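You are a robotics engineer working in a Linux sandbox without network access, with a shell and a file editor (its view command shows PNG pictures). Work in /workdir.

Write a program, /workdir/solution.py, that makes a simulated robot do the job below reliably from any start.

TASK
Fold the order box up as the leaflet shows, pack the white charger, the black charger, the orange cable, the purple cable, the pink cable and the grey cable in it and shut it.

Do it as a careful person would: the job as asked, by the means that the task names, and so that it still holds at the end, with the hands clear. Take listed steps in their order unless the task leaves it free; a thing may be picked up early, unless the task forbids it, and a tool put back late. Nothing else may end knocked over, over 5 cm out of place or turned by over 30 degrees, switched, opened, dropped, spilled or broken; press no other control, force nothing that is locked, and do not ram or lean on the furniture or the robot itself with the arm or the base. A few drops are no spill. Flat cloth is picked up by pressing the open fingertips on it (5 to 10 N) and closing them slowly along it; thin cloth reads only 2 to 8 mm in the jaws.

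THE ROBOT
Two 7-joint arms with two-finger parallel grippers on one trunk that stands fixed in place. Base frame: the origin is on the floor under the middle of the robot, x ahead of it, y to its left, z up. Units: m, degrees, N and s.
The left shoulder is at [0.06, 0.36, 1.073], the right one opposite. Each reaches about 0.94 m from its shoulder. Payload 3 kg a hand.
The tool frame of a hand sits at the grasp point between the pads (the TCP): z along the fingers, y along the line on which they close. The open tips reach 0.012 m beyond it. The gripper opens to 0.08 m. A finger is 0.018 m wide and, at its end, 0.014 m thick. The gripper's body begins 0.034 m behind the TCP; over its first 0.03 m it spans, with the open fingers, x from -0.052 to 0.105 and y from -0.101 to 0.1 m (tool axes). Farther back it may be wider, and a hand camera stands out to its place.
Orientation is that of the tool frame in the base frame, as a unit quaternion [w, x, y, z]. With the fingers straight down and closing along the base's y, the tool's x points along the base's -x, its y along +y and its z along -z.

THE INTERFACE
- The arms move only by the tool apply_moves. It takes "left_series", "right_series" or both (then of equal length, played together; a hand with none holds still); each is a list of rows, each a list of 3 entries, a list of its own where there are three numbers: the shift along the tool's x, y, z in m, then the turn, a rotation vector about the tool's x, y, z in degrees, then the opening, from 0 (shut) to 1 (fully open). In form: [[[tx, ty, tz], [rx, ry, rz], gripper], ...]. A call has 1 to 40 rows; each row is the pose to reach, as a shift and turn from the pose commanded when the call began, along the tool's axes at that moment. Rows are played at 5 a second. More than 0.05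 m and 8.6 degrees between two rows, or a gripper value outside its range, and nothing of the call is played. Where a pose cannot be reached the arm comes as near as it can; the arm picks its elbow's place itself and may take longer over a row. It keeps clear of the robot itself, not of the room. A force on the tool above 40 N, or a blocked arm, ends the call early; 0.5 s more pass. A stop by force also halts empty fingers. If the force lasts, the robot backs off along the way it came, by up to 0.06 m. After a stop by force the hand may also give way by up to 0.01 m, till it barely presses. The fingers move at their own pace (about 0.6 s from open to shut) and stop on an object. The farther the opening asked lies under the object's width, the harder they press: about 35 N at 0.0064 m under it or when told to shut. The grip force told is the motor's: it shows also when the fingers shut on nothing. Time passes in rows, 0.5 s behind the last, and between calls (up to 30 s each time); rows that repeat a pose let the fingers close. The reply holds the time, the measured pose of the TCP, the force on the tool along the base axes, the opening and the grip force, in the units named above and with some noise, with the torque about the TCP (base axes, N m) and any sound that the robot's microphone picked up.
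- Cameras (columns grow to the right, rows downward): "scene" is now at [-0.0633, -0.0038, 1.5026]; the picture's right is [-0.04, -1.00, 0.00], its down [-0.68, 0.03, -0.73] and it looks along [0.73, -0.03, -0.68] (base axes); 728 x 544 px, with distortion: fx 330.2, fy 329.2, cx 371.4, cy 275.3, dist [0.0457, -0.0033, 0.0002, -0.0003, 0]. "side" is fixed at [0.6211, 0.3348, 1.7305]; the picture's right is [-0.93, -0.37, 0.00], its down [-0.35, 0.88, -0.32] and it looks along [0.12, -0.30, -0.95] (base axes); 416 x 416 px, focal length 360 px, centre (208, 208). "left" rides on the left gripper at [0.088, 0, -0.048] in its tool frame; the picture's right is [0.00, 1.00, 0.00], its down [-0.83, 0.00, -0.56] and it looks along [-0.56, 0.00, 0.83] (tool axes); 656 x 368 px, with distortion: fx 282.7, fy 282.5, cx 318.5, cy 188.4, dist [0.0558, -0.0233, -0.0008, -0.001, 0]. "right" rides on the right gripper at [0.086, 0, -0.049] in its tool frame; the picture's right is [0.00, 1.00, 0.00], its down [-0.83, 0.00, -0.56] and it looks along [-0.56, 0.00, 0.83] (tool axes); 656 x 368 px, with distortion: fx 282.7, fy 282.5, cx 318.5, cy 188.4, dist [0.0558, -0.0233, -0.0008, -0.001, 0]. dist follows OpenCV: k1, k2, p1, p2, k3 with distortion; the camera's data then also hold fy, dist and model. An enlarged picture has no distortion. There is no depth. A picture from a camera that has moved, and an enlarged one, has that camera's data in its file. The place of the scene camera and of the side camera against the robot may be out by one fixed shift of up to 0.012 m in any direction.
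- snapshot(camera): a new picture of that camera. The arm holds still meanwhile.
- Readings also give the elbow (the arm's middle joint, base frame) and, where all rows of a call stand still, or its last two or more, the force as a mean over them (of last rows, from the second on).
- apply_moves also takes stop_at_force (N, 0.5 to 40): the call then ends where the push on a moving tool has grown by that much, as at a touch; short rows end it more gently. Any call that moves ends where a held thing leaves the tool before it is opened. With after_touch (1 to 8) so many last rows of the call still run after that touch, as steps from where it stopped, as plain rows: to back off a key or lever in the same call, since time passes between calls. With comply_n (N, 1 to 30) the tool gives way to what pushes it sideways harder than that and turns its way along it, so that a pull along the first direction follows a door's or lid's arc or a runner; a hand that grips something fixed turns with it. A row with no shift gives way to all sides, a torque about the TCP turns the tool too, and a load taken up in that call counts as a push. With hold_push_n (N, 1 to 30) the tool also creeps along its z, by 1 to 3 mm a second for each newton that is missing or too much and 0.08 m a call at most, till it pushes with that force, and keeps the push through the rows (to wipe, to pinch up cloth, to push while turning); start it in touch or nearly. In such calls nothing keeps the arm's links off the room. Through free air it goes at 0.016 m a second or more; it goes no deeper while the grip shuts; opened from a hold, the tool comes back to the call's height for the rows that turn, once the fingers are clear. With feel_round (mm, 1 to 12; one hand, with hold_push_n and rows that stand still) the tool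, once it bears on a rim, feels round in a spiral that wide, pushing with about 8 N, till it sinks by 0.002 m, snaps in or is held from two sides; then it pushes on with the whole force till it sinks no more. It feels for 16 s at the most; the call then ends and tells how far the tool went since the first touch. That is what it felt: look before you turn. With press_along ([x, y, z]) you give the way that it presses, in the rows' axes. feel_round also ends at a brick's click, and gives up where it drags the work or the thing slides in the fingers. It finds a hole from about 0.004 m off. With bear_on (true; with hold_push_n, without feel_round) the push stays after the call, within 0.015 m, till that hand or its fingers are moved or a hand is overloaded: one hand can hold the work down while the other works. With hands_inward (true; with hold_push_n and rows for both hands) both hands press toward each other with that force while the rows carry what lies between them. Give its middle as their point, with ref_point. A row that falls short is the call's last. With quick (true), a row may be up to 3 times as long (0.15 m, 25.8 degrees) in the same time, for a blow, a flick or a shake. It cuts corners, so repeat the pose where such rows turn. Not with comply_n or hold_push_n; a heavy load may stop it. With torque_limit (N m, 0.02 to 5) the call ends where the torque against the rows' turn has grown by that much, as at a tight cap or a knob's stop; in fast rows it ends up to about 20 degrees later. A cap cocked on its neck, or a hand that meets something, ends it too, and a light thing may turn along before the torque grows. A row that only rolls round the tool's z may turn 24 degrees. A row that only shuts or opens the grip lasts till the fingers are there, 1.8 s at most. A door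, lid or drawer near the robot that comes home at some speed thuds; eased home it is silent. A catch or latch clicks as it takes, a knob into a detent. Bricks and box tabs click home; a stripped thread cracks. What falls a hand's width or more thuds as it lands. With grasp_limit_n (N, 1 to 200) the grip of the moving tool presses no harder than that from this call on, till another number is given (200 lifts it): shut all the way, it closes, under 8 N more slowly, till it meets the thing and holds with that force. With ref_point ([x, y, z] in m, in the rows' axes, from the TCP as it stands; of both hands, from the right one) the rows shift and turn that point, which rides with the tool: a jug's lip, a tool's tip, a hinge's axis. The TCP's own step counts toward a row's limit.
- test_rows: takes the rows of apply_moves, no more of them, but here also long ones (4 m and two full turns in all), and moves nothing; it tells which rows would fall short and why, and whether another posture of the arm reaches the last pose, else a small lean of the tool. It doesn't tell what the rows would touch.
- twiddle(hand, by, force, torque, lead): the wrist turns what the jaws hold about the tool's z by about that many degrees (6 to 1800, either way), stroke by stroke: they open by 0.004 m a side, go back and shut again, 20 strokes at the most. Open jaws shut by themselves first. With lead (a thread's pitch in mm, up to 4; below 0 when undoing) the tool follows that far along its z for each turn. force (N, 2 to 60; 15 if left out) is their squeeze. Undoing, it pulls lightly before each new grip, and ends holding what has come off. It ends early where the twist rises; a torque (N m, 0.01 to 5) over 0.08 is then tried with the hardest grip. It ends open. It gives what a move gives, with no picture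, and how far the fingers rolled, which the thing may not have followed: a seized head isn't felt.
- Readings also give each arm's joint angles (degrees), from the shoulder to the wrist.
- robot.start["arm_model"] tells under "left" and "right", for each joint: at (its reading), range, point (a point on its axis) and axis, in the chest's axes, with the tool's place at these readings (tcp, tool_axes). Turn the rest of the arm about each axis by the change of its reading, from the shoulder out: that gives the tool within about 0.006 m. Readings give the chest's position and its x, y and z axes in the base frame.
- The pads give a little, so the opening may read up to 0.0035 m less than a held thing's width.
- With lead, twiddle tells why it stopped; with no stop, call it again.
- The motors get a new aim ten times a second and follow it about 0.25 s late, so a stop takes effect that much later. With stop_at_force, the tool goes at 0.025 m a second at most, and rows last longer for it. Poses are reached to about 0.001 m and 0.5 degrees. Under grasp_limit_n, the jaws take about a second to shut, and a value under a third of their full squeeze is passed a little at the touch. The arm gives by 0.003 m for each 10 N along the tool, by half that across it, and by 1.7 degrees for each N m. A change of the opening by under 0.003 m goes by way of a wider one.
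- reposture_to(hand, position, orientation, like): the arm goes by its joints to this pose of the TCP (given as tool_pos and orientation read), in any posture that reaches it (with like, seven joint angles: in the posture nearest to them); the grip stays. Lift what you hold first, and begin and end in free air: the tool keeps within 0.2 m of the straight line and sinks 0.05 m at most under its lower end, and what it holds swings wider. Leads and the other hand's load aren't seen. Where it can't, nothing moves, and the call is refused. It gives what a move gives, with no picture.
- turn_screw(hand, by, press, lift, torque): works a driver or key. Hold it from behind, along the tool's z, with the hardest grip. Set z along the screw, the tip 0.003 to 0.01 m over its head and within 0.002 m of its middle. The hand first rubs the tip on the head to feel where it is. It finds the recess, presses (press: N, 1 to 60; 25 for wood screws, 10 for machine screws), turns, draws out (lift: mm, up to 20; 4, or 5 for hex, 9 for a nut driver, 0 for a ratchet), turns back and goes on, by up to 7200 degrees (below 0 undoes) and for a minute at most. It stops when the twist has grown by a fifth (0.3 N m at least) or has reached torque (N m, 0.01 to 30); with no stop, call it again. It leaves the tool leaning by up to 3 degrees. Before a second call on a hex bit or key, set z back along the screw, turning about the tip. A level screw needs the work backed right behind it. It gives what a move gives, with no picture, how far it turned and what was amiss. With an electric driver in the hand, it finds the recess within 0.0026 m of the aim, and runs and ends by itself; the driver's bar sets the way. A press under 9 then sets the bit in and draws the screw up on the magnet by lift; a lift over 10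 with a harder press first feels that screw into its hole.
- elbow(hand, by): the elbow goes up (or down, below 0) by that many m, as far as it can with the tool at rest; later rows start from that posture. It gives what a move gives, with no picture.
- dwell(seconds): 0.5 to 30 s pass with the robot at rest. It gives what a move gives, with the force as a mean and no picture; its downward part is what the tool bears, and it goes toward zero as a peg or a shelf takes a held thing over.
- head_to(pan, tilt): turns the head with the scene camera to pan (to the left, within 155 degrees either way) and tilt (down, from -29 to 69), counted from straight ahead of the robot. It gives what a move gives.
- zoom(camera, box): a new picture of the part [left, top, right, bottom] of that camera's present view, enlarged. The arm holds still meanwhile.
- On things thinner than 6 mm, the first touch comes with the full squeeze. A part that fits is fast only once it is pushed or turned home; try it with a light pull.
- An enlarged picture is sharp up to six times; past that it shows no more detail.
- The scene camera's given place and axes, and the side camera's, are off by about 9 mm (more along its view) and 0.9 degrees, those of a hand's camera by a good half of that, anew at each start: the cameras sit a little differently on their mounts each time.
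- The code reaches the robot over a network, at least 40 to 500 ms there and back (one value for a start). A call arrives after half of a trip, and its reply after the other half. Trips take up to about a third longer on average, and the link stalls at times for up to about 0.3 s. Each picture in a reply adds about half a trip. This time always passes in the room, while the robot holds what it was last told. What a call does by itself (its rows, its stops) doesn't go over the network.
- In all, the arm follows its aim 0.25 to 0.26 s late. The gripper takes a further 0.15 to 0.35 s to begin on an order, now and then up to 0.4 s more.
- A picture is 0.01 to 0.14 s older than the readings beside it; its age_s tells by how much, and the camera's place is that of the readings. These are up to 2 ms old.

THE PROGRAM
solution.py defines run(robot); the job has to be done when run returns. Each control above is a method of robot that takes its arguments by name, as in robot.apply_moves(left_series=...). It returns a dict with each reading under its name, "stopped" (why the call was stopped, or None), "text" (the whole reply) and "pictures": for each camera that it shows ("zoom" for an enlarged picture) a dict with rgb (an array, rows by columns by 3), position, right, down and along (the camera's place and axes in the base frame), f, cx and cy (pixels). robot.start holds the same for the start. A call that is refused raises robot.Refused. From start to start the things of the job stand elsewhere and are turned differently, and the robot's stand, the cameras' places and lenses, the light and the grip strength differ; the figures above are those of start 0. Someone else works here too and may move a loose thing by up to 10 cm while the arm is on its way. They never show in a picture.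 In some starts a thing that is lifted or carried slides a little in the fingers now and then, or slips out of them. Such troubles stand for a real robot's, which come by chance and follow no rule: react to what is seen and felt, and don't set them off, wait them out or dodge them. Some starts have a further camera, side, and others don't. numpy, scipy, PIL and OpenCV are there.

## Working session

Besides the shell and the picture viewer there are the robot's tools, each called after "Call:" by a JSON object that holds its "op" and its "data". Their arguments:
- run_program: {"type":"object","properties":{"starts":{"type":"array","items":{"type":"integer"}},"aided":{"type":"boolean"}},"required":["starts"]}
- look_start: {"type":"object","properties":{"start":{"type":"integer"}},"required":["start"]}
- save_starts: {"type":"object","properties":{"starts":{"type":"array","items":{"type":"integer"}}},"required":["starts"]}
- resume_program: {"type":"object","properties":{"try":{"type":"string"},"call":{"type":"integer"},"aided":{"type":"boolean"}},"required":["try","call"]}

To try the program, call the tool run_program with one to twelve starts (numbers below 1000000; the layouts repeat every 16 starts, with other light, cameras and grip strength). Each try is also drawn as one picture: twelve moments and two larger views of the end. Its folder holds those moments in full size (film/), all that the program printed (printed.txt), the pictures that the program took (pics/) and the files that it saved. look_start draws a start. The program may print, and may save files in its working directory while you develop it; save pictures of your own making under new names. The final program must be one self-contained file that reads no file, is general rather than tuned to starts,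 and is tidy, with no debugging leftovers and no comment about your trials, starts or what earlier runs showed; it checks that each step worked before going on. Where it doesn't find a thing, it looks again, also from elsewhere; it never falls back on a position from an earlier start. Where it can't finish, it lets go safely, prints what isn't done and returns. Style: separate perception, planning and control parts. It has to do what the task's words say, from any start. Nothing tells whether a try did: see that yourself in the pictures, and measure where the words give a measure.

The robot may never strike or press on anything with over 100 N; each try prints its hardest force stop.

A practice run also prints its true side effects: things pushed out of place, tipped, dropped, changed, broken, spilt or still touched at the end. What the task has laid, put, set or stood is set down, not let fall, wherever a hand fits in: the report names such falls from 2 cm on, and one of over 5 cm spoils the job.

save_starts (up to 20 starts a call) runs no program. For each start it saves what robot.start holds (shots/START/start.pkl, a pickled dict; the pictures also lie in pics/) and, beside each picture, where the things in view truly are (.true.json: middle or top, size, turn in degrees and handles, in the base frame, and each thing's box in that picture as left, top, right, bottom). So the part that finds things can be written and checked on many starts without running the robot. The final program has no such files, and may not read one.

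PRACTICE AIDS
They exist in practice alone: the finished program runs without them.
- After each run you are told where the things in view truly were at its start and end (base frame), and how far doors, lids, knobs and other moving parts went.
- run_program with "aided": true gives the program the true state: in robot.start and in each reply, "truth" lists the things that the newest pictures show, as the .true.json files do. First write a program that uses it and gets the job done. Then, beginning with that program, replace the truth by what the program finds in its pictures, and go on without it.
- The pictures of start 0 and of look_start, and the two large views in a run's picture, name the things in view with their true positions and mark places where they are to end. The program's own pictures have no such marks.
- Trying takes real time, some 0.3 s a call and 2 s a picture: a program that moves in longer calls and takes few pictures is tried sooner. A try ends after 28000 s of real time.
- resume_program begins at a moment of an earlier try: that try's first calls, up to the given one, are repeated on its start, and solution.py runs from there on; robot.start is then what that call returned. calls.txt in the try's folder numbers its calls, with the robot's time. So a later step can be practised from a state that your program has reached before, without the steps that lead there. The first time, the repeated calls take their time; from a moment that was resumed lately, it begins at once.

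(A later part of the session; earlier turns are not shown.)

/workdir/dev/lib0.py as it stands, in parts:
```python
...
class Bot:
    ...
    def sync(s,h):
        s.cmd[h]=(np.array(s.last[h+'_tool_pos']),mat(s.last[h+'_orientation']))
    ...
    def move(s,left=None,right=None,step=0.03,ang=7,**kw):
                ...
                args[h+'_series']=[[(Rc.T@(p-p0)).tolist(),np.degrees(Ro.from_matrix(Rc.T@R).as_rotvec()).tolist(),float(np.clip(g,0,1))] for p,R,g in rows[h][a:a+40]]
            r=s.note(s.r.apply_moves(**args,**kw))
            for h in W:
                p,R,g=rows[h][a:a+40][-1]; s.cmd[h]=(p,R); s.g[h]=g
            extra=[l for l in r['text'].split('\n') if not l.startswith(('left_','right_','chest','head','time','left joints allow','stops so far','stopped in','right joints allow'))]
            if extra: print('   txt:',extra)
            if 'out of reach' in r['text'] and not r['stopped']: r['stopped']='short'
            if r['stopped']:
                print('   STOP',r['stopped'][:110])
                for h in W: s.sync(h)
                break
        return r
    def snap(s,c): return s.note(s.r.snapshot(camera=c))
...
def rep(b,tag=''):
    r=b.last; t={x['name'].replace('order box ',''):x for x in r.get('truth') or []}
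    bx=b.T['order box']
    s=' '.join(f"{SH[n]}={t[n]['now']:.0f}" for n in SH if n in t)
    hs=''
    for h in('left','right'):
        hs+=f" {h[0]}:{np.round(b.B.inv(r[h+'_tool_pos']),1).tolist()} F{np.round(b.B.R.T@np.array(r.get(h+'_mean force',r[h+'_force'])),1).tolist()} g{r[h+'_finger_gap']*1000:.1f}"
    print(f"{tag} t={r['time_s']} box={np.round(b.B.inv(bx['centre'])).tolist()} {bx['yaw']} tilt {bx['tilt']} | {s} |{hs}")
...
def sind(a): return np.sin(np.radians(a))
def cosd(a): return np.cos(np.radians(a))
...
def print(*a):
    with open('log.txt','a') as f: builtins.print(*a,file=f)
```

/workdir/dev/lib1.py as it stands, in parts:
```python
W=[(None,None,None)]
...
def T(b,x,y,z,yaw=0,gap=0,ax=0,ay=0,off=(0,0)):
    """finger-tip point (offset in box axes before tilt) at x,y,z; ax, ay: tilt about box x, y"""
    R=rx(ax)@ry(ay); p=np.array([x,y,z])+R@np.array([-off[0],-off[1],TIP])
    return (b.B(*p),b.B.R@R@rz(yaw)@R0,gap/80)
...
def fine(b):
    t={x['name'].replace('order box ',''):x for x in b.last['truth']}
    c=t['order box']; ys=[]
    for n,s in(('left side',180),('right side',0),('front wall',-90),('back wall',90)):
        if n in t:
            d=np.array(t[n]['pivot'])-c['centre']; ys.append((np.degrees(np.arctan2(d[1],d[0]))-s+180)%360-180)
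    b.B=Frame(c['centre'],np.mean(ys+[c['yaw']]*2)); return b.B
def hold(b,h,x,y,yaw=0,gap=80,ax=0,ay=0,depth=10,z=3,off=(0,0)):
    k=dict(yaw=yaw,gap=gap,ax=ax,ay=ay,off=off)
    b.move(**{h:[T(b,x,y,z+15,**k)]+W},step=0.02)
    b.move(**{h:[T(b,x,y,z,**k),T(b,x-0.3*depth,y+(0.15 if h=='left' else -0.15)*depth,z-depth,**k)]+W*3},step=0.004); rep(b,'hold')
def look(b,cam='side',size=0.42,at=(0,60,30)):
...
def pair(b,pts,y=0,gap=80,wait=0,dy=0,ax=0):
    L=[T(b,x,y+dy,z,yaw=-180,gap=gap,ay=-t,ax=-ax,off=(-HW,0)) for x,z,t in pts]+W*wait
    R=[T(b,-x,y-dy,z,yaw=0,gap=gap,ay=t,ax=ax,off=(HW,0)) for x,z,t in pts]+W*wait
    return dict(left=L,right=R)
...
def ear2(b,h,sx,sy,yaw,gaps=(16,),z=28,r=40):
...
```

```bash
cd /workdir; cat $(ls -d runs/* | tail -1)/log.txt; tail -1 $(ls -d runs/* | tail -1)/calls.txt
```

```text
 t=156.0 box=[0.0, 0.0, 1.0] 17.0 tilt 0 | LS=81 LFE=-5 LBE=-6 RBE=-11 BW=0 LID=-0 LW=0 RW=0 | l:[-1.3, 189.5, 81.2] F[0.7, 0.1, 0.1] g80.1 r:[-129.6, -120.1, 91.7] F[-0.4, 0.2, 0.5] g39.8
hold t=159.7 box=[0.0, 0.0, 2.0] 17.0 tilt 0 | LFE=-5 LBE=-6 RBE=-11 BW=-0 LID=0 LW=0 RW=0 FL=0 | l:[-0.3, 189.2, 15.0] F[1.5, -0.1, 14.2] g80.1 r:[-129.7, -120.5, 91.8] F[0.3, -0.1, -0.1] g39.8
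   STOP stopped in row 11 (left hand): the force on the tool passed its limit at 40 N (the readings are from after the
hook t=165.3 box=[14.0, 15.0, 1.0] 20.0 tilt 0 | LFE=-4 LBE=-6 FW=0 WT=0 IW=0 BW=-0 LID=0 LW=0 | l:[-0.3, 192.2, 15.2] F[-0.4, 0.1, -1.2] g80.1 r:[-86.5, -110.2, 39.8] F[-0.6, -0.0, 0.2] g46.1
g26 t=168.5 box=[26.0, 20.0, 1.0] 22.0 tilt 0 | LS=82 LFE=-4 LBE=-6 FW=0 BW=-0 LID=0 LW=0 RW=0 | l:[-0.3, 192.1, 15.2] F[-0.0, 0.1, -0.0] g80.1 r:[-80.3, -46.6, 41.5] F[-0.4, -0.1, -0.0] g26.0
rel t=171.4 box=[27.0, 20.0, 2.0] 22.0 tilt 0 | LS=81 LFE=-4 LBE=-6 FW=0 WT=0 BW=-0 LID=0 LW=0 | l:[-0.2, 192.0, 15.2] F[0.1, 0.2, -0.0] g80.1 r:[-81.7, -104.9, 41.7] F[-0.1, -0.0, 0.2] g49.8
g20 t=175.6 box=[27.0, 20.0, 1.0] 22.0 tilt 0 | LS=81 LFE=-4 LBE=-6 RBE=-11 BW=-0 LID=0 LW=0 RW=0 | l:[-0.3, 192.1, 15.2] F[0.2, -0.1, 0.3] g80.1 r:[-83.8, -48.9, 41.8] F[-0.2, 0.1, -0.1] g20.1
rel t=178.6 box=[27.0, 20.0, 2.0] 22.0 tilt 0 | LS=81 LFE=-4 LBE=-6 FW=0 WT=0 BW=-0 LID=0 LW=0 | l:[-0.3, 192.0, 15.2] F[0.3, 0.2, -0.0] g80.1 r:[-81.0, -105.3, 41.4] F[-0.1, 0.1, 0.0] g49.0
g14 t=182.7 box=[27.0, 20.0, 1.0] 22.0 tilt 0 | LS=81 LFE=-4 LBE=-6 RBE=-11 BW=-0 LID=0 LW=0 RW=0 | l:[-0.3, 192.1, 15.2] F[-0.2, -0.2, 0.2] g80.1 r:[-85.7, -48.6, 40.2] F[0.0, 0.1, -0.2] g14.4
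rel t=186.4 box=[27.0, 20.0, 2.0] 22.0 tilt 0 | LS=81 LFE=-4 LBE=-6 FW=0 WT=0 BW=-0 LID=0 LW=0 | l:[-0.3, 192.1, 15.2] F[0.3, 0.0, -0.2] g80.1 r:[-82.8, -106.7, 41.6] F[0.0, -0.0, -0.1] g49.9
g8 t=190.7 box=[27.0, 19.0, 2.0] 22.0 tilt 0 | LS=81 LFE=-4 LBE=-6 RBE=-11 BW=-0 LID=0 LW=0 RW=0 | l:[-0.3, 192.1, 15.2] F[0.0, 0.1, 0.0] g80.1 r:[-89.4, -47.3, 40.7] F[0.1, -0.0, 0.1] g8.1
rel t=193.6 box=[27.0, 19.0, 2.0] 22.0 tilt 0 | LS=81 LFE=-4 LBE=-6 FW=-0 WT=0 BW=-0 LID=0 LW=0 | l:[-0.3, 192.1, 15.2] F[0.1, 0.2, -0.1] g80.1 r:[-81.5, -104.9, 41.1] F[0.1, 0.1, -0.1] g49.2
g0 t=197.8 box=[28.0, 20.0, 1.0] 22.0 tilt 0 | LS=81 LFE=-4 LBE=-6 RBE=-11 BW=-0 LID=0 LW=0 RW=0 | l:[-0.3, 192.1, 15.2] F[0.1, 0.0, -0.0] g80.1 r:[-93.1, -49.2, 39.8] F[-0.2, 0.2, -0.2] g0.0
rel t=200.8 box=[28.0, 20.0, 2.0] 22.0 tilt 0 | LS=81 LFE=-4 LBE=-6 FW=0 WT=0 BW=-0 LID=0 LW=0 | l:[-0.3, 192.0, 15.3] F[-0.1, -0.2, -0.3] g80.1 r:[-81.1, -106.9, 41.3] F[0.0, 0.4, -0.2] g49.6
   txt: ['right hand out of reach, approached as far as the arm can: row 8 (row 8: the arm is stretched; short by 0.01 m and 0.0 degrees)']
   STOP short
   txt: ['right hand out of reach, approached as far as the arm can: row 1 (row 1: the arm is stretched; short by 0.008 m and 0.0 degrees)']
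   STOP short
hook t=210.8 box=[28.0, 19.0, 2.0] 22.0 tilt 0 | RS=83 RFE=-8 LBE=-6 FW=0 WT=0 BW=-0 LID=0 LW=0 | l:[-0.2, 192.2, 15.2] F[-0.5, -0.3, -0.1] g80.1 r:[79.5, -56.6, 40.4] F[0.1, 0.0, 0.0] g26.0
g10 t=212.8 box=[28.0, 19.0, 2.0] 22.0 tilt 0 | RS=83 RFE=-8 LBE=-6 FW=-0 WT=0 BW=-0 LID=0 LW=0 | l:[-0.3, 192.1, 15.2] F[0.3, -0.4, 0.1] g80.1 r:[85.9, -48.4, 39.7] F[-0.0, 0.2, 0.1] g10.3
rel t=215.8 box=[28.0, 19.0, 2.0] 22.0 tilt 0 | RFE=-8 LBE=-6 FW=-0 WT=0 IW=0 BW=-0 LID=0 LW=0 | l:[-0.3, 192.1, 15.2] F[0.4, -0.4, -0.4] g80.1 r:[80.2, -105.7, 40.2] F[-0.0, -0.0, -0.0] g49.5
 t=220.1 box=[0.0, 0.0, 1.0] 22.0 tilt 0 | LFE=-4 LBE=-6 FW=-0 WT=0 IW=0 BW=-0 LID=0 LW=0 | l:[-12.1, 174.9, 93.7] F[-0.2, 0.4, 0.2] g80.1 r:[-44.4, -180.9, 86.8] F[-0.2, 0.3, -0.1] g80.0
hold t=224.1 box=[0.0, 0.0, 2.0] 22.0 tilt 0 | LFE=-4 RFE=-8 LBE=-6 FW=-0 WT=-0 IW=0 BW=-0 LID=-0 | l:[-12.6, 174.7, 95.0] F[-0.1, 0.1, 0.3] g80.1 r:[-2.3, -164.6, 15.2] F[-1.4, 1.8, 10.7] g80.0
hook t=233.4 box=[1.0, -0.0, 1.0] 21.0 tilt 0 | LS=122 LFE=-4 RFE=-8 LBE=-3 FW=-0 WT=-0 IW=0 BW=0 | l:[-80.0, 57.0, 46.8] F[-1.8, -0.0, 0.7] g25.4 r:[-2.1, -165.1, 15.4] F[-0.1, 0.9, 10.7] g80.0
g10 t=235.4 box=[1.0, -0.0, 1.0] 21.0 tilt 0 | LS=110 LFE=-4 RFE=-8 LBE=-3 FW=-0 WT=-0 IW=0 BW=0 | l:[-88.2, 48.4, 46.6] F[-1.4, 0.1, 0.6] g9.0 r:[-2.0, -165.2, 15.4] F[-0.3, 0.0, 10.6] g80.0
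rel t=238.3 box=[2.0, 0.0, 2.0] 21.0 tilt 0 | LS=118 LFE=-4 RFE=-8 LBE=-0 FW=-0 WT=-0 IW=0 BW=0 | l:[-80.3, 106.6, 47.0] F[-1.7, -0.3, 0.7] g49.6 r:[-1.8, -164.7, 15.4] F[0.4, 0.8, 10.1] g80.0
hook t=247.6 box=[1.0, 1.0, 1.0] 21.0 tilt 0 | RS=124 LFE=-4 RFE=-8 RBE=-6 FW=-0 WT=-0 IW=0 BW=0 | l:[82.2, 55.1, 46.5] F[1.7, -0.1, 1.3] g26.0 r:[-1.9, -164.7, 15.2] F[-0.4, 0.2, 10.8] g79.9
g10 t=249.6 box=[1.0, -0.0, 1.0] 21.0 tilt 0 | RS=114 LFE=-4 RFE=-8 RBE=-6 FW=-0 WT=-0 IW=0 BW=0 | l:[89.3, 48.5, 46.6] F[1.2, 0.0, 0.6] g9.9 r:[-1.9, -164.7, 15.2] F[-0.4, 0.2, 10.4] g79.9
rel t=253.0 box=[0.0, 0.0, 1.0] 22.0 tilt 0 | RS=122 LFE=-4 RFE=-8 RBE=-0 FW=-0 WT=-0 IW=0 BW=0 | l:[82.7, 104.2, 46.4] F[1.5, -0.1, 1.2] g49.8 r:[-2.0, -164.4, 15.2] F[-0.5, 0.6, 10.6] g80.0
 t=257.3 box=[0.0, 0.0, 2.0] 22.0 tilt 0 | LFE=-4 LBE=-4 RBE=-7 FW=-0 WT=-0 IW=0 BW=0 LID=0 | l:[0.8, 152.0, 118.1] F[-0.3, 0.0, -0.6] g0.1 r:[-2.1, -165.3, 112.1] F[-0.0, -0.5, -0.1] g80.0
115 257.6 s snapshot
```

```bash
cd /workdir; cat >> dev/lib1.py <<'E'
def ear3(b,h,sx,sy,yaw,gaps=(16,),z=16,r=40):
    def P(xa,y,xb,z=z):
        return T(b,sx*(xa+xb)/2,sy*y,z,yaw=yaw,gap=xb-xa)
    def A(a,z=z,out=0,gap=46):
        u=np.array([-sx*sind(a),sy*cosd(a)]); n=np.array([sx*cosd(a),sy*sind(a)])
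        p=np.array([sx*93,sy*83.3])+(r-6.6-gap/2)*u+n*(HW+1.5+out)
        return T(b,p[0],p[1],z,yaw=yaw+sx*sy*(a-90),gap=gap)
    b.move(**{h:[A(15,70,32),W[0]]})
    b.move(**{h:[A(15,z,32)]},step=0.015)
    b.move(**{h:[A(20,z,6)]+[A(a) for a in np.linspace(28,90,9)]+W*2},step=0.008,ang=8.4); rep(b,'e90')
    pts=[P(60,83.3-8,100),P(68,83.3-26,95)]
    b.move(**{h:pts+W*2},step=0.008); rep(b,'hook')
    for g in gaps:
        b.move(**{h:[P(93-g,83.3-36,93)]+W*5},step=0.008); rep(b,f'g{g}')
        b.move(**{h:[P(66,83.3-26,96),P(56,83.3-10,102),P(56,83.3+22,106)]+W*2},step=0.008); rep(b,'rel')
        if g!=gaps[-1]: b.move(**{h:pts},step=0.008)
    b.move(**{h:[P(56,83.3+22,106,70)]})
E
cat > dev/e7.py <<'E'
def run(robot):
    b=Bot(robot); fine(b)
    b.snap('left');b.snap('right')
    b.move(**pair(b,[(130,80,0)],dy=35))
    b.move(left=[T(b,0,190,70,yaw=-90,gap=70,ax=-10)],right=[T(b,-130,-120,80,gap=40)]); fine(b); rep(b)
    hold(b,'left',0,190,yaw=-90,depth=7,gap=70,ax=-10,off=(0,HW))
    ear3(b,'right',-1,-1,90,(26,20,14,8,0))
    ear2(b,'right',1,-1,90,(10,),z=16)
    look(b)
    b.move(left=[T(b,0,190,75,yaw=-90,gap=80)],right=[T(b,0,-165,75,yaw=90,gap=70,ax=10)]); fine(b); rep(b)
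    hold(b,'right',0,-165,yaw=90,depth=7,gap=70,ax=10,off=(0,-HW))
    ear3(b,'left',-1,1,-90,(10,))
    ear3(b,'left',1,1,-90,(10,))
    b.move(left=[T(b,0,150,100,yaw=-90,gap=0)],right=[T(b,0,-165,100,yaw=90,gap=80)]); fine(b); rep(b)
    look(b);b.snap('left');b.snap('right')
E
cat dev/lib0.py dev/lib1.py dev/e7.py > solution.py
```

```text
(no output)
```

Call:
{"op": "resume_program", "data": {"try": "016_start2", "call": 64, "aided": true}}

```text
start 2: the program ran to its end; ended at 263 s after 54 calls; force stops 1, the hardest at 40 N; side effects: none; picture: runs/022_start2/film.png
truly, at the start (base frame, m): order box middle [0.726, 0.013, 0.741], turned 8.0 degrees; white charger middle [0.91, -0.201, 0.752], turned -64.0 degrees; order box inside top [0.725, 0.014, 0.743], turned 8.0 degrees; black charger middle [0.62, -0.296, 0.752], turned -2.0 degrees; orange cable middle [0.661, -0.453, 0.749], turned -118.0 degrees; purple cable middle [0.867, -0.306, 0.749], turned -79.0 degrees; pink cable middle [0.776, -0.293, 0.749], turned 168.0 degrees; grey cable middle [0.639, -0.378, 0.749], turned 163.0 degrees; order box left back ear middle [0.595, 0.106, 0.741], turned to 0.0 degrees (shut 90.0, open 0.0); order box left side middle [0.61, -0.004, 0.741], turned to 0.0 degrees (shut 90.0, open 0.0); order box left lid wing middle [0.589, 0.217, 0.741], turned to 0.0 degrees (shut 90.0, open 0.0); order box left front ear middle [0.626, -0.115, 0.741], turned to -0.0 degrees (shut 90.0, open 0.0); order box back wall middle [0.71, 0.123, 0.741], turned to -0.0 degrees (shut 90.0, open 0.0); order box lid middle [0.695, 0.229, 0.741], turned to 0.0 degrees (shut 90.0, open 0.0); order box inner wall middle [0.75, -0.154, 0.741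], turned to -0.0 degrees (shut 90.0, open 0.0); order box front wall middle [0.742, -0.098, 0.741], turned to -0.0 degrees (shut 90.0, open 0.0)
truly, at the end (base frame, m): order box middle [0.623, 0.077, 0.742], turned 13.0 degrees; white charger middle [0.91, -0.201, 0.752], turned -64.0 degrees; order box inside top [0.623, 0.078, 0.743], turned 13.0 degrees; black charger middle [0.62, -0.296, 0.752], turned -2.0 degrees; orange cable middle [0.661, -0.453, 0.749], turned -118.0 degrees; purple cable middle [0.867, -0.306, 0.749], turned -79.0 degrees; pink cable middle [0.776, -0.293, 0.749], turned 168.0 degrees; grey cable middle [0.639, -0.378, 0.749], turned 163.0 degrees; order box inner wall middle [0.661, -0.087, 0.742], turned to 0.4 degrees (shut 90.0, open 0.0); order box wall top middle [0.655, -0.06, 0.742], turned to -0.3 degrees (shut 90.0, open 0.0); order box front wall middle [0.648, -0.032, 0.742], turned to 0.0 degrees (shut 90.0, open 0.0); order box back wall middle [0.598, 0.186, 0.742], turned to -0.0 degrees (shut 90.0, open 0.0); order box left back ear middle [0.538, 0.142, 0.771], turned to 90.7 degrees (shut 90.0, open 0.0); order box right back ear middle [0.67, 0.172, 0.77], turned to 92.9 degrees (shut 90.0, open 0.0); order box left front ear middle [0.575, -0.014, 0.771], turned to 100.2 degrees (shut 90.0, open 0.0); order box lid middle [0.574, 0.289, 0.741], turned to 0.0 degrees (shut 90.0, open 0.0)
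truly, parts that move: order box left back ear turns from 90 (shut) to 0 (open) degrees: 0 at the start, -5.8 to 170.4 on the way, 90.7 at the end; order box left side turns from 90 (shut) to 0 (open) degrees: 0 at the start, 0 to 89.8 on the way, 80 at the end; order box left lid wing turns from 90 (shut) to 0 (open) degrees: 0 at the start, 0 to 0.1 on the way, 0.1 at the end; order box left front ear turns from 90 (shut) to 0 (open) degrees: -0 at the start, -5.1 to 172 on the way, 100.2 at the end; order box back wall turns from 90 (shut) to 0 (open) degrees: -0 at the start, -6.9 to -0 on the way, -0 at the end; order box lid turns from 90 (shut) to 0 (open) degrees: 0 at the start, 0 to 4.7 on the way, 0 at the end; order box inner wall turns from 90 (shut) to 0 (open) degrees: -0 at the start, -0 to 0.5 on the way, 0.4 at the end; order box front wall turns from 90 (shut) to 0 (open) degrees: -0 at the start, -0.1 to 1.8 on the way, 0 at the end
```

```bash
cd /workdir; cat $(ls -d runs/* | tail -1)/log.txt | sed -E 's/ (FW|WT|IW|BW|LID|LW|RW|FL)=-?0\b//g'; tail -1 $(ls -d runs/* | tail -1)/calls.txt
```

```text
 t=156.4 box=[0.0, 0.0, 1.0] 17.0 tilt 0 | LS=81 LFE=-5 LBE=-6 RBE=-11 | l:[-1.8, 191.0, 81.5] F[0.6, 0.1, 0.2] g70.3 r:[-129.5, -120.2, 91.8] F[0.3, 0.5, 0.9] g39.8
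hold t=160.2 box=[0.0, 0.0, 2.0] 17.0 tilt 0 | LFE=-5 LBE=-6 RBE=-11 | l:[-0.8, 182.4, 16.4] F[1.2, -2.3, 14.2] g70.3 r:[-129.7, -120.4, 91.9] F[0.3, 0.2, 0.0] g39.8
e90 t=167.8 box=[0.0, 0.0, 2.0] 17.0 tilt 0 | LS=87 LFE=92 | l:[-0.8, 182.5, 16.4] F[1.2, -2.2, 14.3] g70.3 r:[-83.6, -93.8, 28.4] F[0.0, -0.4, 0.1] g46.0
hook t=169.9 box=[0.0, 0.0, 2.0] 18.0 tilt 0 | LS=86 LFE=147 | l:[-0.8, 182.6, 16.4] F[1.4, -2.2, 14.4] g70.3 r:[-82.1, -57.9, 28.1] F[0.2, -0.6, 0.2] g26.7
g26 t=172.4 box=[0.0, 0.0, 2.0] 18.0 tilt 0 | LS=90 LFE=155 LBE=-6 | l:[-0.8, 182.6, 16.4] F[1.4, -2.1, 14.5] g70.3 r:[-81.1, -47.5, 29.0] F[-0.5, -0.5, 0.3] g24.1
rel t=175.4 box=[0.0, 0.0, 2.0] 18.0 tilt 0 | LS=79 LFE=85 | l:[-0.8, 182.6, 16.4] F[1.1, -1.6, 14.4] g70.4 r:[-81.9, -105.7, 28.8] F[-0.0, -0.2, -0.1] g49.0
g20 t=179.3 box=[0.0, 0.0, 2.0] 18.0 tilt 0 | LS=85 LFE=160 LBE=-6 | l:[-0.9, 182.7, 16.4] F[1.1, -1.6, 14.6] g70.4 r:[-85.6, -48.5, 27.9] F[-0.0, -0.2, -0.1] g20.2
rel t=182.3 box=[0.0, 0.0, 2.0] 18.0 tilt 0 | LS=80 LFE=90 | l:[-0.9, 182.7, 16.4] F[1.1, -2.0, 14.5] g70.4 r:[-82.0, -105.6, 27.7] F[-0.3, -0.3, -0.1] g49.7
g14 t=186.8 box=[0.0, 0.0, 2.0] 18.0 tilt 0 | LS=89 LFE=166 LBE=-6 | l:[-0.8, 182.8, 16.4] F[0.8, -1.4, 14.5] g70.4 r:[-86.3, -48.5, 28.2] F[-0.9, -0.9, 0.2] g14.4
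rel t=190.2 box=[1.0, -0.0, 2.0] 18.0 tilt 0 | LS=80 LFE=95 | l:[-0.6, 182.8, 16.4] F[1.4, -1.9, 14.3] g70.4 r:[-82.2, -105.5, 27.6] F[-0.2, -0.1, 0.1] g49.8
g8 t=194.2 box=[0.0, 0.0, 3.0] 18.0 tilt 0 | LS=88 LFE=172 LBE=-6 BW=-1 LID=1 | l:[-1.4, 182.7, 16.5] F[-0.2, -1.5, 15.0] g70.4 r:[-89.5, -48.0, 28.7] F[3.0, 1.9, -0.1] g9.2
rel t=197.1 box=[0.0, 0.0, 2.0] 18.0 tilt 0 | LS=80 LFE=99 BW=-1 | l:[-1.4, 182.5, 16.5] F[-0.8, -1.4, 14.9] g70.4 r:[-81.5, -106.3, 28.1] F[-0.1, -0.1, -0.0] g49.3
g0 t=201.2 box=[-3.0, -0.0, 2.0] 17.0 tilt 0 | LS=90 LFE=172 LBE=-6 BW=-1 LID=1 | l:[-1.8, 182.5, 16.1] F[-2.7, -0.9, 15.8] g70.4 r:[-92.5, -46.6, 28.1] F[2.9, -0.0, -0.1] g9.0
rel t=204.8 box=[-1.0, -1.0, 2.0] 17.0 tilt 0 | LS=81 LFE=101 BW=-1 LID=1 | l:[-1.2, 182.5, 16.4] F[-0.4, -1.7, 14.9] g70.4 r:[-83.1, -106.3, 27.3] F[0.0, -0.2, 0.0] g49.9
   txt: ['right hand out of reach, approached as far as the arm can: row 8 (row 8: the arm is stretched; short by 0.011 m and 0.0 degrees)']
   STOP short
   txt: ['right hand out of reach, approached as far as the arm can: row 1 (row 1: the arm is stretched; short by 0.007 m and 0.0 degrees)']
   STOP short
   STOP stopped in row 16 (left hand): the force on the tool passed its limit at 40 N (the readings are from after the
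hook t=212.8 box=[-1.0, 6.0, 2.0] 18.0 tilt 0 | RFE=-1 RBE=-11 BW=-2 LID=1 | l:[-0.7, 188.3, 16.7] F[0.1, -1.0, 2.2] g70.4 r:[90.4, -112.5, 46.7] F[-1.4, -1.0, 7.9] g48.2
g10 t=216.9 box=[13.0, 61.0, 3.0] 22.0 tilt 1 | RFE=-1 LBE=-6 RBE=-11 FW=1 BW=-4 LID=3 | l:[-1.0, 188.3, 16.8] F[-0.4, 1.8, 2.5] g70.4 r:[91.8, -50.6, 43.4] F[-0.0, -8.7, 29.7] g10.0
rel t=219.9 box=[-0.0, 22.0, 4.0] 14.0 tilt 2 | RFE=-2 LBE=-6 RBE=-12 FW=2 WT=1 BW=-7 LID=5 | l:[-0.7, 187.4, 17.4] F[0.3, -2.8, 3.7] g70.3 r:[83.8, -98.1, 42.7] F[-1.4, 10.6, 30.6] g49.8
 t=223.2 box=[0.0, 0.0, 2.0] 13.0 tilt 0 | RFE=-6 LBE=-6 RBE=-11 WT=1 BW=-1 LID=1 | l:[-8.3, 174.0, 95.3] F[-0.4, 0.7, 0.3] g79.8 r:[16.3, -184.5, 81.6] F[-0.0, -1.0, -0.2] g70.1
hold t=227.9 box=[0.0, 0.0, 2.0] 13.0 tilt 0 | LFE=100 RFE=-6 LBE=-6 BW=-1 LID=1 | l:[-8.7, 174.0, 95.6] F[0.1, 0.1, 0.0] g79.8 r:[0.0, -158.3, 16.3] F[-5.2, -0.8, 21.7] g70.8
e90 t=235.8 box=[0.0, 0.0, 2.0] 13.0 tilt 0 | LS=86 LFE=100 RFE=-6 LBE=87 | l:[-81.6, 97.0, 33.6] F[0.1, 0.6, 0.5] g46.5 r:[0.1, -158.3, 16.3] F[-5.0, -1.0, 21.7] g70.8
hook t=238.5 box=[1.0, -0.0, 2.0] 13.0 tilt 0 | LS=86 LFE=100 RFE=-6 LBE=144 | l:[-81.5, 60.1, 34.0] F[-0.0, 0.4, 0.1] g27.6 r:[0.3, -158.4, 16.3] F[-5.1, -1.3, 21.6] g70.8
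g10 t=240.4 box=[1.0, -0.0, 2.0] 13.0 tilt 0 | LS=90 LFE=100 RFE=-6 LBE=170 | l:[-87.6, 52.0, 33.8] F[-0.6, 0.9, -0.0] g9.8 r:[0.3, -158.3, 16.3] F[-4.8, -0.9, 21.6] g70.8
rel t=243.4 box=[2.0, -0.0, 2.0] 13.0 tilt 0 | LS=80 LFE=100 RFE=-6 LBE=91 | l:[-80.0, 109.3, 34.3] F[0.1, 0.1, -0.1] g49.5 r:[0.5, -158.2, 16.1] F[-3.1, -0.1, 21.4] g70.8
e90 t=252.9 box=[2.0, -0.0, 2.0] 13.0 tilt 0 | RS=87 LFE=100 RFE=-6 RBE=87 | l:[83.0, 95.8, 35.1] F[0.2, 0.6, 0.1] g46.4 r:[0.5, -158.2, 16.1] F[-2.8, -0.3, 20.8] g70.8
hook t=255.6 box=[2.0, -0.0, 2.0] 13.0 tilt 0 | RS=87 LFE=100 RFE=-6 RBE=142 | l:[82.6, 59.9, 34.8] F[1.0, 0.8, -0.2] g29.8 r:[0.5, -158.2, 16.1] F[-3.0, 0.0, 21.2] g70.8
g10 t=257.6 box=[1.0, -0.0, 2.0] 13.0 tilt 0 | RS=91 LFE=100 RFE=-6 RBE=170 | l:[88.9, 51.1, 34.3] F[1.9, 1.7, -0.1] g10.1 r:[0.5, -158.2, 16.1] F[-2.8, -0.4, 21.3] g70.8
rel t=260.6 box=[0.0, 1.0, 2.0] 13.0 tilt 0 | RS=82 LFE=100 RFE=-6 RBE=93 | l:[81.5, 108.6, 35.5] F[-0.0, -0.2, -0.2] g49.5 r:[0.5, -157.6, 16.1] F[-2.8, 0.3, 21.2] g70.8
 t=262.9 box=[0.0, 0.0, 2.0] 13.0 tilt 0 | LFE=100 LBE=91 RBE=93 | l:[0.4, 151.3, 118.4] F[0.8, 0.2, 0.1] g0.3 r:[-1.6, -162.6, 108.8] F[0.5, 1.2, -0.9] g80.2
118 263.2 s snapshot
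```

```bash
cd /workdir; python - <<'E'
s=open('dev/lib0.py').read()
s=s.replace("""                print('   STOP',r['stopped'][:110])
                for h in W: s.sync(h)""","""                print('   STOP',r['stopped'][:400])
                for h in (W if r['stopped']=='short' else ('left','right')): s.sync(h)""")
open('dev/lib0.py','w').write(s)
s=open('dev/lib1.py').read()
s=s.replace("return T(b,p[0],p[1],z,yaw=yaw+sx*sy*(a-90),gap=gap)","return T(b,p[0],p[1],z,yaw=yaw+sx*sy*(a-90),gap=gap,ay=-out/4*(sx>0))")
open('dev/lib1.py','w').write(s)
E
cat >> dev/lib1.py <<'E'
def front2(b,snap=False):
    P=lambda y,z,t=0,g=0: T(b,0,y,z,gap=g,ax=t,off=(0,g/2+TH))
    b.move(right=[P(-195,-0.7,-5),W[0],P(-188,-0.7,-5)]+W*3,step=0.003); rep(b,'pre')
    arc=lambda a,r,t,g=0: P(-86.5-r*cosd(a),r*sind(a)-0.7,t,g)
    b.move(right=[arc(3,101.5,-3),arc(6,101.5,0),arc(9,101.5,5)]+W*3); rep(b,'9')
    b.move(right=[arc(12,101.3,12),arc(15,101,20),arc(18,100.5,25)]+W*3); rep(b,'18')
    b.move(right=[arc(22,99.5,30),arc(26,98,32),arc(30,95,33)]+W*3); rep(b,'30')
    b.move(right=[arc(35,90,35),arc(40,86,35),arc(45,82,35)]+W*3); rep(b,'45')
    b.move(right=[arc(a,82,35) for a in range(50,61,5)]+W*3); rep(b,'60')
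    b.move(right=[arc(a,82+(a-60)/4,35-(a-60)*2/3,(a-60)*1.5) for a in range(65,91,5)]+W*3); rep(b,'90')
    def Q(yL,yT,z,t):
        gap=(yL-yT)/cosd(t)
        return T(b,0,yL,z,gap=gap,ax=t,off=(0,gap/2))
    for q in ((-90,-135,86,15),(-76,-122,79,15),(-60,-106,68,15),(-50,-94,55,15),(-51,-89,39,15),(-61,-89,27,10),(-71,-89,23,5),(-78,-88,21,0)):
        r=b.move(right=[Q(*q)]+W*4,step=0.004); rep(b,f'q{q}')
        if snap: b.snap('right')
    b.move(right=[(None,None,0)]+W*4); rep(b,'pinch')
    b.move(right=[(None,None,0.4)]+W*4); rep(b,'open')
E
cat > dev/e7.py <<'E'
def run(robot):
    b=Bot(robot); fine(b)
    b.snap('left');b.snap('right')
    b.move(**pair(b,[(130,80,0)],dy=35))
    b.move(left=[T(b,0,190,70,yaw=-90,gap=70,ax=-10)],right=[T(b,-130,-120,80,gap=40)]); fine(b); rep(b)
    hold(b,'left',0,190,yaw=-90,depth=6,gap=70,ax=-10,off=(0,HW))
    ear3(b,'right',-1,-1,90,(10,))
    ear3(b,'right',1,-1,90,(10,))
    b.move(left=[T(b,0,190,75,yaw=-90,gap=80)],right=[T(b,0,-165,75,yaw=90,gap=70,ax=10)]); fine(b); rep(b)
    hold(b,'right',0,-165,yaw=90,depth=5,gap=70,ax=10,off=(0,-HW))
    ear3(b,'left',-1,1,-90,(10,))
    ear3(b,'left',1,1,-90,(10,))
    Y=78
    b.move(left=[T(b,0,Y,70,yaw=-90),T(b,0,Y,25,yaw=-90)],right=[T(b,0,-170,30,yaw=90),T(b,0,-210,15)]); b.snap('left');b.snap('right'); fine(b); rep(b,'over')
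    b.move(left=[T(b,-0.5,Y+4,6,yaw=-90),T(b,-1,Y-4,1,yaw=-90),T(b,-2,Y-3,-7,yaw=-90)]+W*3,step=0.003); rep(b,f'z')
    front2(b,True)
    b.move(right=[T(b,0,-83,70,gap=32),T(b,0,-150,100,gap=32)],left=[T(b,0,Y,30,yaw=-90),T(b,0,Y,100,yaw=-90)]); rep(b,'end')
    b.snap('left');b.snap('right')
E
cat dev/lib0.py dev/lib1.py dev/e7.py > solution.py
```

```text
(no output)
```

Call:
{"op": "resume_program", "data": {"try": "016_start2", "call": 64, "aided": true}}

```text
start 2: the program ran to its end; ended at 281 s after 69 calls; force stops 0; side effects: none; picture: runs/023_start2/film.png
truly, at the start (base frame, m): order box middle [0.726, 0.013, 0.741], turned 8.0 degrees; white charger middle [0.91, -0.201, 0.752], turned -64.0 degrees; order box inside top [0.725, 0.014, 0.743], turned 8.0 degrees; black charger middle [0.62, -0.296, 0.752], turned -2.0 degrees; orange cable middle [0.661, -0.453, 0.749], turned -118.0 degrees; purple cable middle [0.867, -0.306, 0.749], turned -79.0 degrees; pink cable middle [0.776, -0.293, 0.749], turned 168.0 degrees; grey cable middle [0.639, -0.378, 0.749], turned 163.0 degrees; order box left back ear middle [0.595, 0.106, 0.741], turned to 0.0 degrees (shut 90.0, open 0.0); order box left side middle [0.61, -0.004, 0.741], turned to 0.0 degrees (shut 90.0, open 0.0); order box left lid wing middle [0.589, 0.217, 0.741], turned to 0.0 degrees (shut 90.0, open 0.0); order box left front ear middle [0.626, -0.115, 0.741], turned to -0.0 degrees (shut 90.0, open 0.0); order box back wall middle [0.71, 0.123, 0.741], turned to -0.0 degrees (shut 90.0, open 0.0); order box lid middle [0.695, 0.229, 0.741], turned to 0.0 degrees (shut 90.0, open 0.0); order box inner wall middle [0.75, -0.154, 0.741], turned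 to -0.0 degrees (shut 90.0, open 0.0); order box front wall middle [0.742, -0.098, 0.741], turned to -0.0 degrees (shut 90.0, open 0.0)
truly, at the end (base frame, m): order box middle [0.63, 0.057, 0.742], turned 17.0 degrees; white charger middle [0.91, -0.201, 0.752], turned -64.0 degrees; order box inside top [0.629, 0.059, 0.743], turned 17.0 degrees; black charger middle [0.62, -0.296, 0.752], turned -2.0 degrees; orange cable middle [0.661, -0.453, 0.749], turned -118.0 degrees; purple cable middle [0.867, -0.306, 0.749], turned -79.0 degrees; pink cable middle [0.776, -0.293, 0.749], turned 168.0 degrees; grey cable middle [0.639, -0.378, 0.749], turned 163.0 degrees; order box inner wall middle [0.678, -0.097, 0.76], turned to 2.7 degrees (shut 90.0, open 0.0); order box right back ear middle [0.668, 0.155, 0.769], turned to 93.2 degrees (shut 90.0, open 0.0); order box left back ear middle [0.541, 0.115, 0.77], turned to 92.6 degrees (shut 90.0, open 0.0); order box wall top middle [0.672, -0.076, 0.743], turned to 33.6 degrees (shut 90.0, open 0.0); order box front wall middle [0.663, -0.049, 0.742], turned to -0.0 degrees (shut 90.0, open 0.0); order box back wall middle [0.596, 0.164, 0.742], turned to 0.2 degrees (shut 90.0, open 0.0); order box left front ear middle [0.591, -0.041, 0.771], turned to 91.8 degrees (shut 90.0, open 0.0); order box right front ear middle [0.716, -0.002, 0.769], turned to 92.1 degrees (shut 90.0, open 0.0)
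truly, parts that move: order box left back ear turns from 90 (shut) to 0 (open) degrees: 0 at the start, -5.8 to 171.8 on the way, 92.6 at the end; order box left side turns from 90 (shut) to 0 (open) degrees: 0 at the start, 0 to 90 on the way, 87.5 at the end; order box left lid wing turns from 90 (shut) to 0 (open) degrees: 0 at the start, 0 to 0.1 on the way, 0.1 at the end; order box left front ear turns from 90 (shut) to 0 (open) degrees: -0 at the start, -5.1 to 172 on the way, 91.8 at the end; order box back wall turns from 90 (shut) to 0 (open) degrees: -0 at the start, -0.1 to 0.3 on the way, 0.2 at the end; order box lid turns from 90 (shut) to 0 (open) degrees: 0 at the start, 0 to 0.1 on the way, 0 at the end; order box inner wall turns from 90 (shut) to 0 (open) degrees: -0 at the start, -0 to 15.5 on the way, 2.7 at the end; order box front wall turns from 90 (shut) to 0 (open) degrees: -0 at the start, -0 to 10.6 on the way, -0 at the end
```

```bash
cd /workdir; cat > dev/lg <<'E'
#!/bin/bash
d=$(ls -d /workdir/runs/* | tail -1)
sed -E 's/ (FW|WT|IW|BW|LID|LW|RW|FL|LFE|RFE|LBE|RBE)=-?0\b//g; s/ tilt 0//; s/\.0\b//g; s/, /,/g' $d/log.txt; tail -1 $d/calls.txt; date
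E
chmod +x dev/lg; dev/lg
```

```text
 t=156.4 box=[0,0,1] 17 | LS=81 LFE=-5 LBE=-6 RBE=-11 | l:[-1.8,191,81.5] F[0.6,0.1,0.2] g70.3 r:[-129.5,-120.2,91.8] F[0.3,0.5,0.9] g39.8
hold t=160.2 box=[0,0,2] 17 | LFE=-5 LBE=-6 RBE=-11 | l:[-0.8,182.4,16.5] F[-0.8,-1,12.2] g70.3 r:[-129.7,-120.3,91.9] F[0.3,0.2,0] g39.8
e90 t=167.8 box=[0,0,2] 17 | LS=88 LFE=92 | l:[-0.7,182.5,16.5] F[-0.7,-0.8,12.2] g70.3 r:[-83.5,-93.6,28.5] F[-0.4,-0.6,-0] g45.9
hook t=169.9 box=[0,0,2] 17 | LS=86 LFE=147 | l:[-0.7,182.5,16.5] F[-0.6,-0.8,12.2] g70.3 r:[-81.8,-57.8,28.4] F[0.3,-0.4,0.4] g26.6
g10 t=171.9 box=[0,0,2] 18 | LS=88 LFE=172 LBE=-6 | l:[-0.7,182.6,16.5] F[-0.3,-1,12.3] g70.3 r:[-89.2,-47.9,29] F[-1,0.4,0.2] g9.8
rel t=174.9 box=[0,0,2] 18 | LS=80 LFE=92 | l:[-0.7,182.6,16.5] F[-0.5,-0.4,12.2] g70.3 r:[-82,-104.8,29] F[-0.1,0,-0.1] g49.5
e90 t=184.5 box=[0,0,2] 17 | RS=88 RFE=91 | l:[-0.7,182.6,16.5] F[-0.2,-0.4,12] g70.6 r:[81.2,-93.6,28.5] F[0,-0.6,-0.2] g46.5
hook t=187.1 box=[0,0,2] 17 | RS=88 RFE=146 | l:[-0.7,182.6,16.5] F[-0.5,-0.8,12.4] g70.6 r:[80.6,-57.8,27.3] F[0.2,-0,-0] g27
g10 t=189.1 box=[0,0,2] 17 | RS=92 RFE=172 RBE=-11 | l:[-0.8,182.6,16.5] F[-0.8,-1,12.9] g70.6 r:[87.2,-48.8,27.2] F[2.2,-1.2,0.2] g9.6
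rel t=192.1 box=[-2,-0,2] 17 | RS=82 RFE=92 | l:[-1.1,182.8,16.5] F[-0.5,-1,12.6] g70.6 r:[80.6,-106,27.3] F[-0,0,-0.1] g49.7
 t=195.2 box=[0,0,1] 17 | LFE=92 RFE=92 | l:[1.5,190.8,88.6] F[-0.4,1,0.7] g77.6 r:[2.7,-167.9,83.5] F[-0.4,0.2,-0.2] g69.6
hold t=198.9 box=[0,0,2] 17 | LFE=92 RFE=92 | l:[1.2,190.8,88.7] F[0.1,-0,-0.2] g77.6 r:[-1,-158.5,16.1] F[0.3,1.5,11.7] g69.5
e90 t=207.6 box=[0,0,2] 17 | LS=86 LFE=92 RFE=92 LBE=90 | l:[-82.6,93.4,29] F[-0.1,0.6,0.2] g46.3 r:[-1,-158.5,16.1] F[0.6,1.7,11] g69.5
hook t=209.8 box=[1,-1,2] 17 | LS=87 LFE=92 RFE=92 LBE=145 | l:[-80.9,58.1,29.3] F[-0.5,0.3,0.2] g27.5 r:[-0.9,-158.8,16.1] F[0.6,1.5,10.9] g69.6
g10 t=211.7 box=[1,-1,2] 17 | LS=90 LFE=92 RFE=92 LBE=172 | l:[-87.1,47.3,27.8] F[-2,1.7,-0.2] g9.4 r:[-0.6,-159.4,16.5] F[0.7,0.7,11.1] g69.6
rel t=215.2 box=[3,-1,2] 16 | LS=80 LFE=92 RFE=92 LBE=92 | l:[-80.5,105.5,29.1] F[-0.2,0,-0] g49.6 r:[-0.5,-159.1,16.5] F[1.4,1.5,11] g69.6
e90 t=224.6 box=[3,-1,2] 16 | RS=87 LFE=92 RFE=92 RBE=89 | l:[82.8,93.8,28.9] F[-0.1,0.7,0.4] g45.4 r:[-0.7,-159.3,16.5] F[0.8,1.1,11] g69.6
hook t=227.3 box=[2,-2,2] 17 | RS=88 LFE=92 RFE=92 RBE=146 | l:[82,56.1,28.9] F[0,0.1,0.6] g27.1 r:[-1,-159.8,16.5] F[-0.2,0.1,11.3] g69.6
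g10 t=229.8 box=[0,-2,2] 17 | RS=91 LFE=92 RFE=92 RBE=171 | l:[88.1,46.6,28.8] F[1.5,2.7,-0.2] g9.6 r:[-1.2,-160.6,16.3] F[-1.3,-1.7,11.9] g69.5
rel t=233.3 box=[0,-2,2] 17 | RS=82 LFE=92 RFE=92 RBE=93 | l:[81.3,104.8,30.2] F[0.1,-0.2,0.1] g49.9 r:[-1.2,-160.6,16.3] F[-1,-1.4,11.9] g69.5
over t=238.2 box=[0,0,2] 17 | LS=80 RS=82 LBE=92 RBE=93 | l:[-0.2,81.3,37.1] F[0.6,-1,0.2] g0.1 r:[-0.3,-206,28.2] F[0.3,0.2,-1.7] g0.1
z t=242.4 box=[-1,0,1] 17 | LS=88 RS=87 LBE=105 RBE=104 | l:[-1.2,72.3,16.5] F[-1.2,1.9,24.8] g0.1 r:[-0.6,-205.9,28.5] F[0.2,0,0.1] g0.1
pre t=245.4 box=[-1,0,1] 17 | LS=88 RS=87 LBE=105 RBE=104 | l:[-1.2,72.2,16.5] F[-1.1,2,24.7] g0.1 r:[-0.3,-203.5,13.5] F[-2,-5.6,2.8] g0.1
9 t=247.2 box=[-1,0,1] 17 | LS=88 RS=87 LBE=105 RBE=104 FW=5 WT=3 IW=3 | l:[-1.2,72.3,16.5] F[-1.7,2.8,24.7] g0.1 r:[-0.9,-203.9,26.1] F[2.2,-5.3,0.5] g0.1
18 t=249.3 box=[-2,1,1] 17 | LS=88 RS=88 LBE=105 RBE=104 FW=9 WT=9 IW=8 | l:[-1.1,72.4,16.5] F[-1.2,3,25] g0.1 r:[-0.9,-202.1,37.1] F[-0.3,-6.4,0.7] g0.1
30 t=251.1 box=[-1,0,1] 17 | LS=88 RS=88 LBE=105 RBE=104 FW=8 WT=25 IW=15 | l:[-1,72.7,16.5] F[-1.7,4.3,25.6] g0.1 r:[0.1,-190.8,49.6] F[-0.9,-7.8,3] g0.1
45 t=252.9 box=[-1,0,1] 17 | LFE=92 RFE=92 LBE=105 RBE=104 FW=4 WT=62 IW=16 | l:[-1,72.7,16.5] F[-1.7,3.7,24.9] g0.1 r:[-0.4,-163.8,60.8] F[2.5,-3.3,2.6] g0.1
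60 t=254.7 box=[-1,0,1] 17 | LFE=92 RFE=92 LBE=105 RBE=104 FW=11 WT=69 IW=13 | l:[-1,72.7,16.5] F[-1.5,3.4,25.5] g0.1 r:[-0.9,-146.2,72.5] F[-0.2,-2.1,0.6] g0.1
90 t=257 box=[-1,0,1] 17 | LFE=92 RFE=92 LBE=105 RBE=104 WT=34 IW=3 | l:[-1.1,72.6,16.5] F[-1.6,3,24.8] g0.1 r:[-0.8,-125.3,91.1] F[0.2,0.1,-0.1] g45.3
q(-90,-135,86,15) t=259.5 box=[-1,0,1] 17 | LFE=92 RFE=92 LBE=105 RBE=104 WT=34 IW=3 | l:[-1,72.6,16.5] F[-1.3,3.1,24.8] g0.1 r:[-2.3,-116.1,92] F[0,0.1,-0.2] g46
q(-76,-122,79,15) t=261.8 box=[-1,0,1] 17 | LFE=92 RFE=92 LBE=105 RBE=104 WT=34 IW=3 | l:[-1,72.6,16.5] F[-0.9,2.5,24.7] g0.1 r:[-0.9,-102.2,84.7] F[-0,0,0] g47.1
q(-60,-106,68,15) t=264.3 box=[-1,0,1] 17 | LFE=92 RFE=92 LBE=105 RBE=105 WT=34 IW=3 | l:[-1,72.5,16.5] F[-1,2.6,25] g0.1 r:[-1.9,-86.7,72.6] F[0.2,0.1,0] g47.1
q(-50,-94,55,15) t=266.8 box=[-1,0,1] 17 | LFE=92 RFE=92 LBE=105 RBE=105 WT=34 IW=3 | l:[-0.9,72.5,16.5] F[-1.1,2.6,24.8] g0.1 r:[-1.9,-76.1,60.6] F[0.1,-0.3,0.3] g45.5
q(-51,-89,39,15) t=269.1 box=[-1,0,1] 17 | LFE=92 RFE=92 LBE=105 RBE=105 WT=34 IW=3 | l:[-0.9,72.4,16.5] F[-0.8,2.3,24.7] g0.1 r:[-1.3,-72.4,45.6] F[0,0.1,-0.2] g39.1
q(-61,-89,27,10) t=271.1 box=[-1,0,1] 17 | LFE=92 RFE=92 LBE=105 RBE=105 WT=34 IW=3 | l:[-0.9,72.4,16.5] F[-0.9,2.1,24.3] g0.1 r:[-1.4,-78,37.3] F[-0.1,0.2,0.1] g29.1
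q(-71,-89,23,5) t=273 box=[-1,0,1] 17 | LFE=92 RFE=92 LBE=105 RBE=105 WT=34 IW=3 | l:[-0.9,72.4,16.5] F[-0.4,2.4,24.6] g0.1 r:[-0.5,-81.2,35.3] F[0.1,-0.1,-0] g18.2
q(-78,-88,21,0) t=274.7 box=[-1,0,1] 17 | LFE=92 RFE=92 LBE=105 RBE=105 WT=34 IW=3 | l:[-0.9,72.4,16.5] F[-0.4,2.3,24.7] g0.1 r:[0.2,-83.7,34] F[-0.1,-0.3,-0.3] g10.1
pinch t=276.8 box=[-1,0,1] 17 | LFE=92 RFE=92 LBE=105 RBE=105 WT=34 IW=3 | l:[-0.9,72.3,16.5] F[-0.4,1.9,24.4] g0.1 r:[-0.1,-83.7,34.3] F[0.1,-0,0.1] g0
open t=278.8 box=[-1,0,1] 17 | LFE=92 RFE=92 LBE=105 RBE=105 WT=34 IW=3 | l:[-0.9,72.3,16.5] F[-0.3,1.9,24.8] g0.1 r:[0,-84,33.9] F[0,0.1,-0] g31.7
end t=281.1 box=[-1,0,2] 17 | LFE=92 RFE=92 LBE=93 RBE=93 WT=34 IW=3 | l:[0.1,77.6,113.5] F[-0.2,0.3,0] g0.1 r:[0,-149.1,112.4] F[0.1,0.3,-0.8] g31.7
133 281.3 s snapshot
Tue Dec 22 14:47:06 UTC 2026
```

```bash
cd /workdir; grep -n " 257.0 s" runs/023_start2/calls.txt; cat > dev/e9.py <<'E'
def run(robot):
    b=Bot(robot); fine(b); b.snap('right')
    g=30
    P=lambda y,z,t=0,g=g: T(b,0,y,z,gap=g,ax=t,off=(0,g/2+TH))
    def C(th,be,rho,t,g=g,n=1.5):
        ga=th+be
        return P(-86.5-50*cosd(th)-rho*cosd(ga)-n*sind(ga),1.5+50*sind(th)+rho*sind(ga)-n*cosd(ga),t,g)
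    b.move(right=[P(-195,70,0),P(-195,12,0),W[0]]); rep(b,'low')
    b.move(right=[P(-180,12,0),P(-165,24,5),C(0,75,35,12)]+W*3,step=0.006); rep(b,'b75')
    for t0 in (0,15,30,45,60,75):
        b.move(right=[C(th,75-th/18,35,15,30+th/6) for th in np.linspace(t0+5,t0+15,3)]+W*3); rep(b,f'th{t0+15}')
        if t0%30: b.snap('right')
    def Q(yL,yT,z,t):
        gap=(yL-yT)/cosd(t)
        return T(b,0,yL,z,gap=gap,ax=t,off=(0,gap/2))
    for q in ((-52,-94,62,15),(-48,-90,53,15),(-51,-89,39,15),(-61,-89,27,10),(-71,-89,23,5),(-78,-88,21,0)):
        r=b.move(right=[Q(*q)]+W*4,step=0.004); rep(b,f'q{q}')
        b.snap('right')
    b.move(right=[(None,None,0)]+W*4); rep(b,'pinch')
    b.move(right=[(None,None,0.4)]+W*4); rep(b,'open')
    b.move(right=[T(b,0,-83,70,gap=32),T(b,0,-150,100,gap=32)]+W*2,left=[T(b,0,75,40,yaw=-90),T(b,0,75,110,yaw=-90)]+W*2); rep(b,'end')
    b.snap('left');b.snap('right')
E
cat dev/lib0.py dev/lib1.py dev/e9.py > solution.py
```

```text
112:112 257.0 s apply_moves
```

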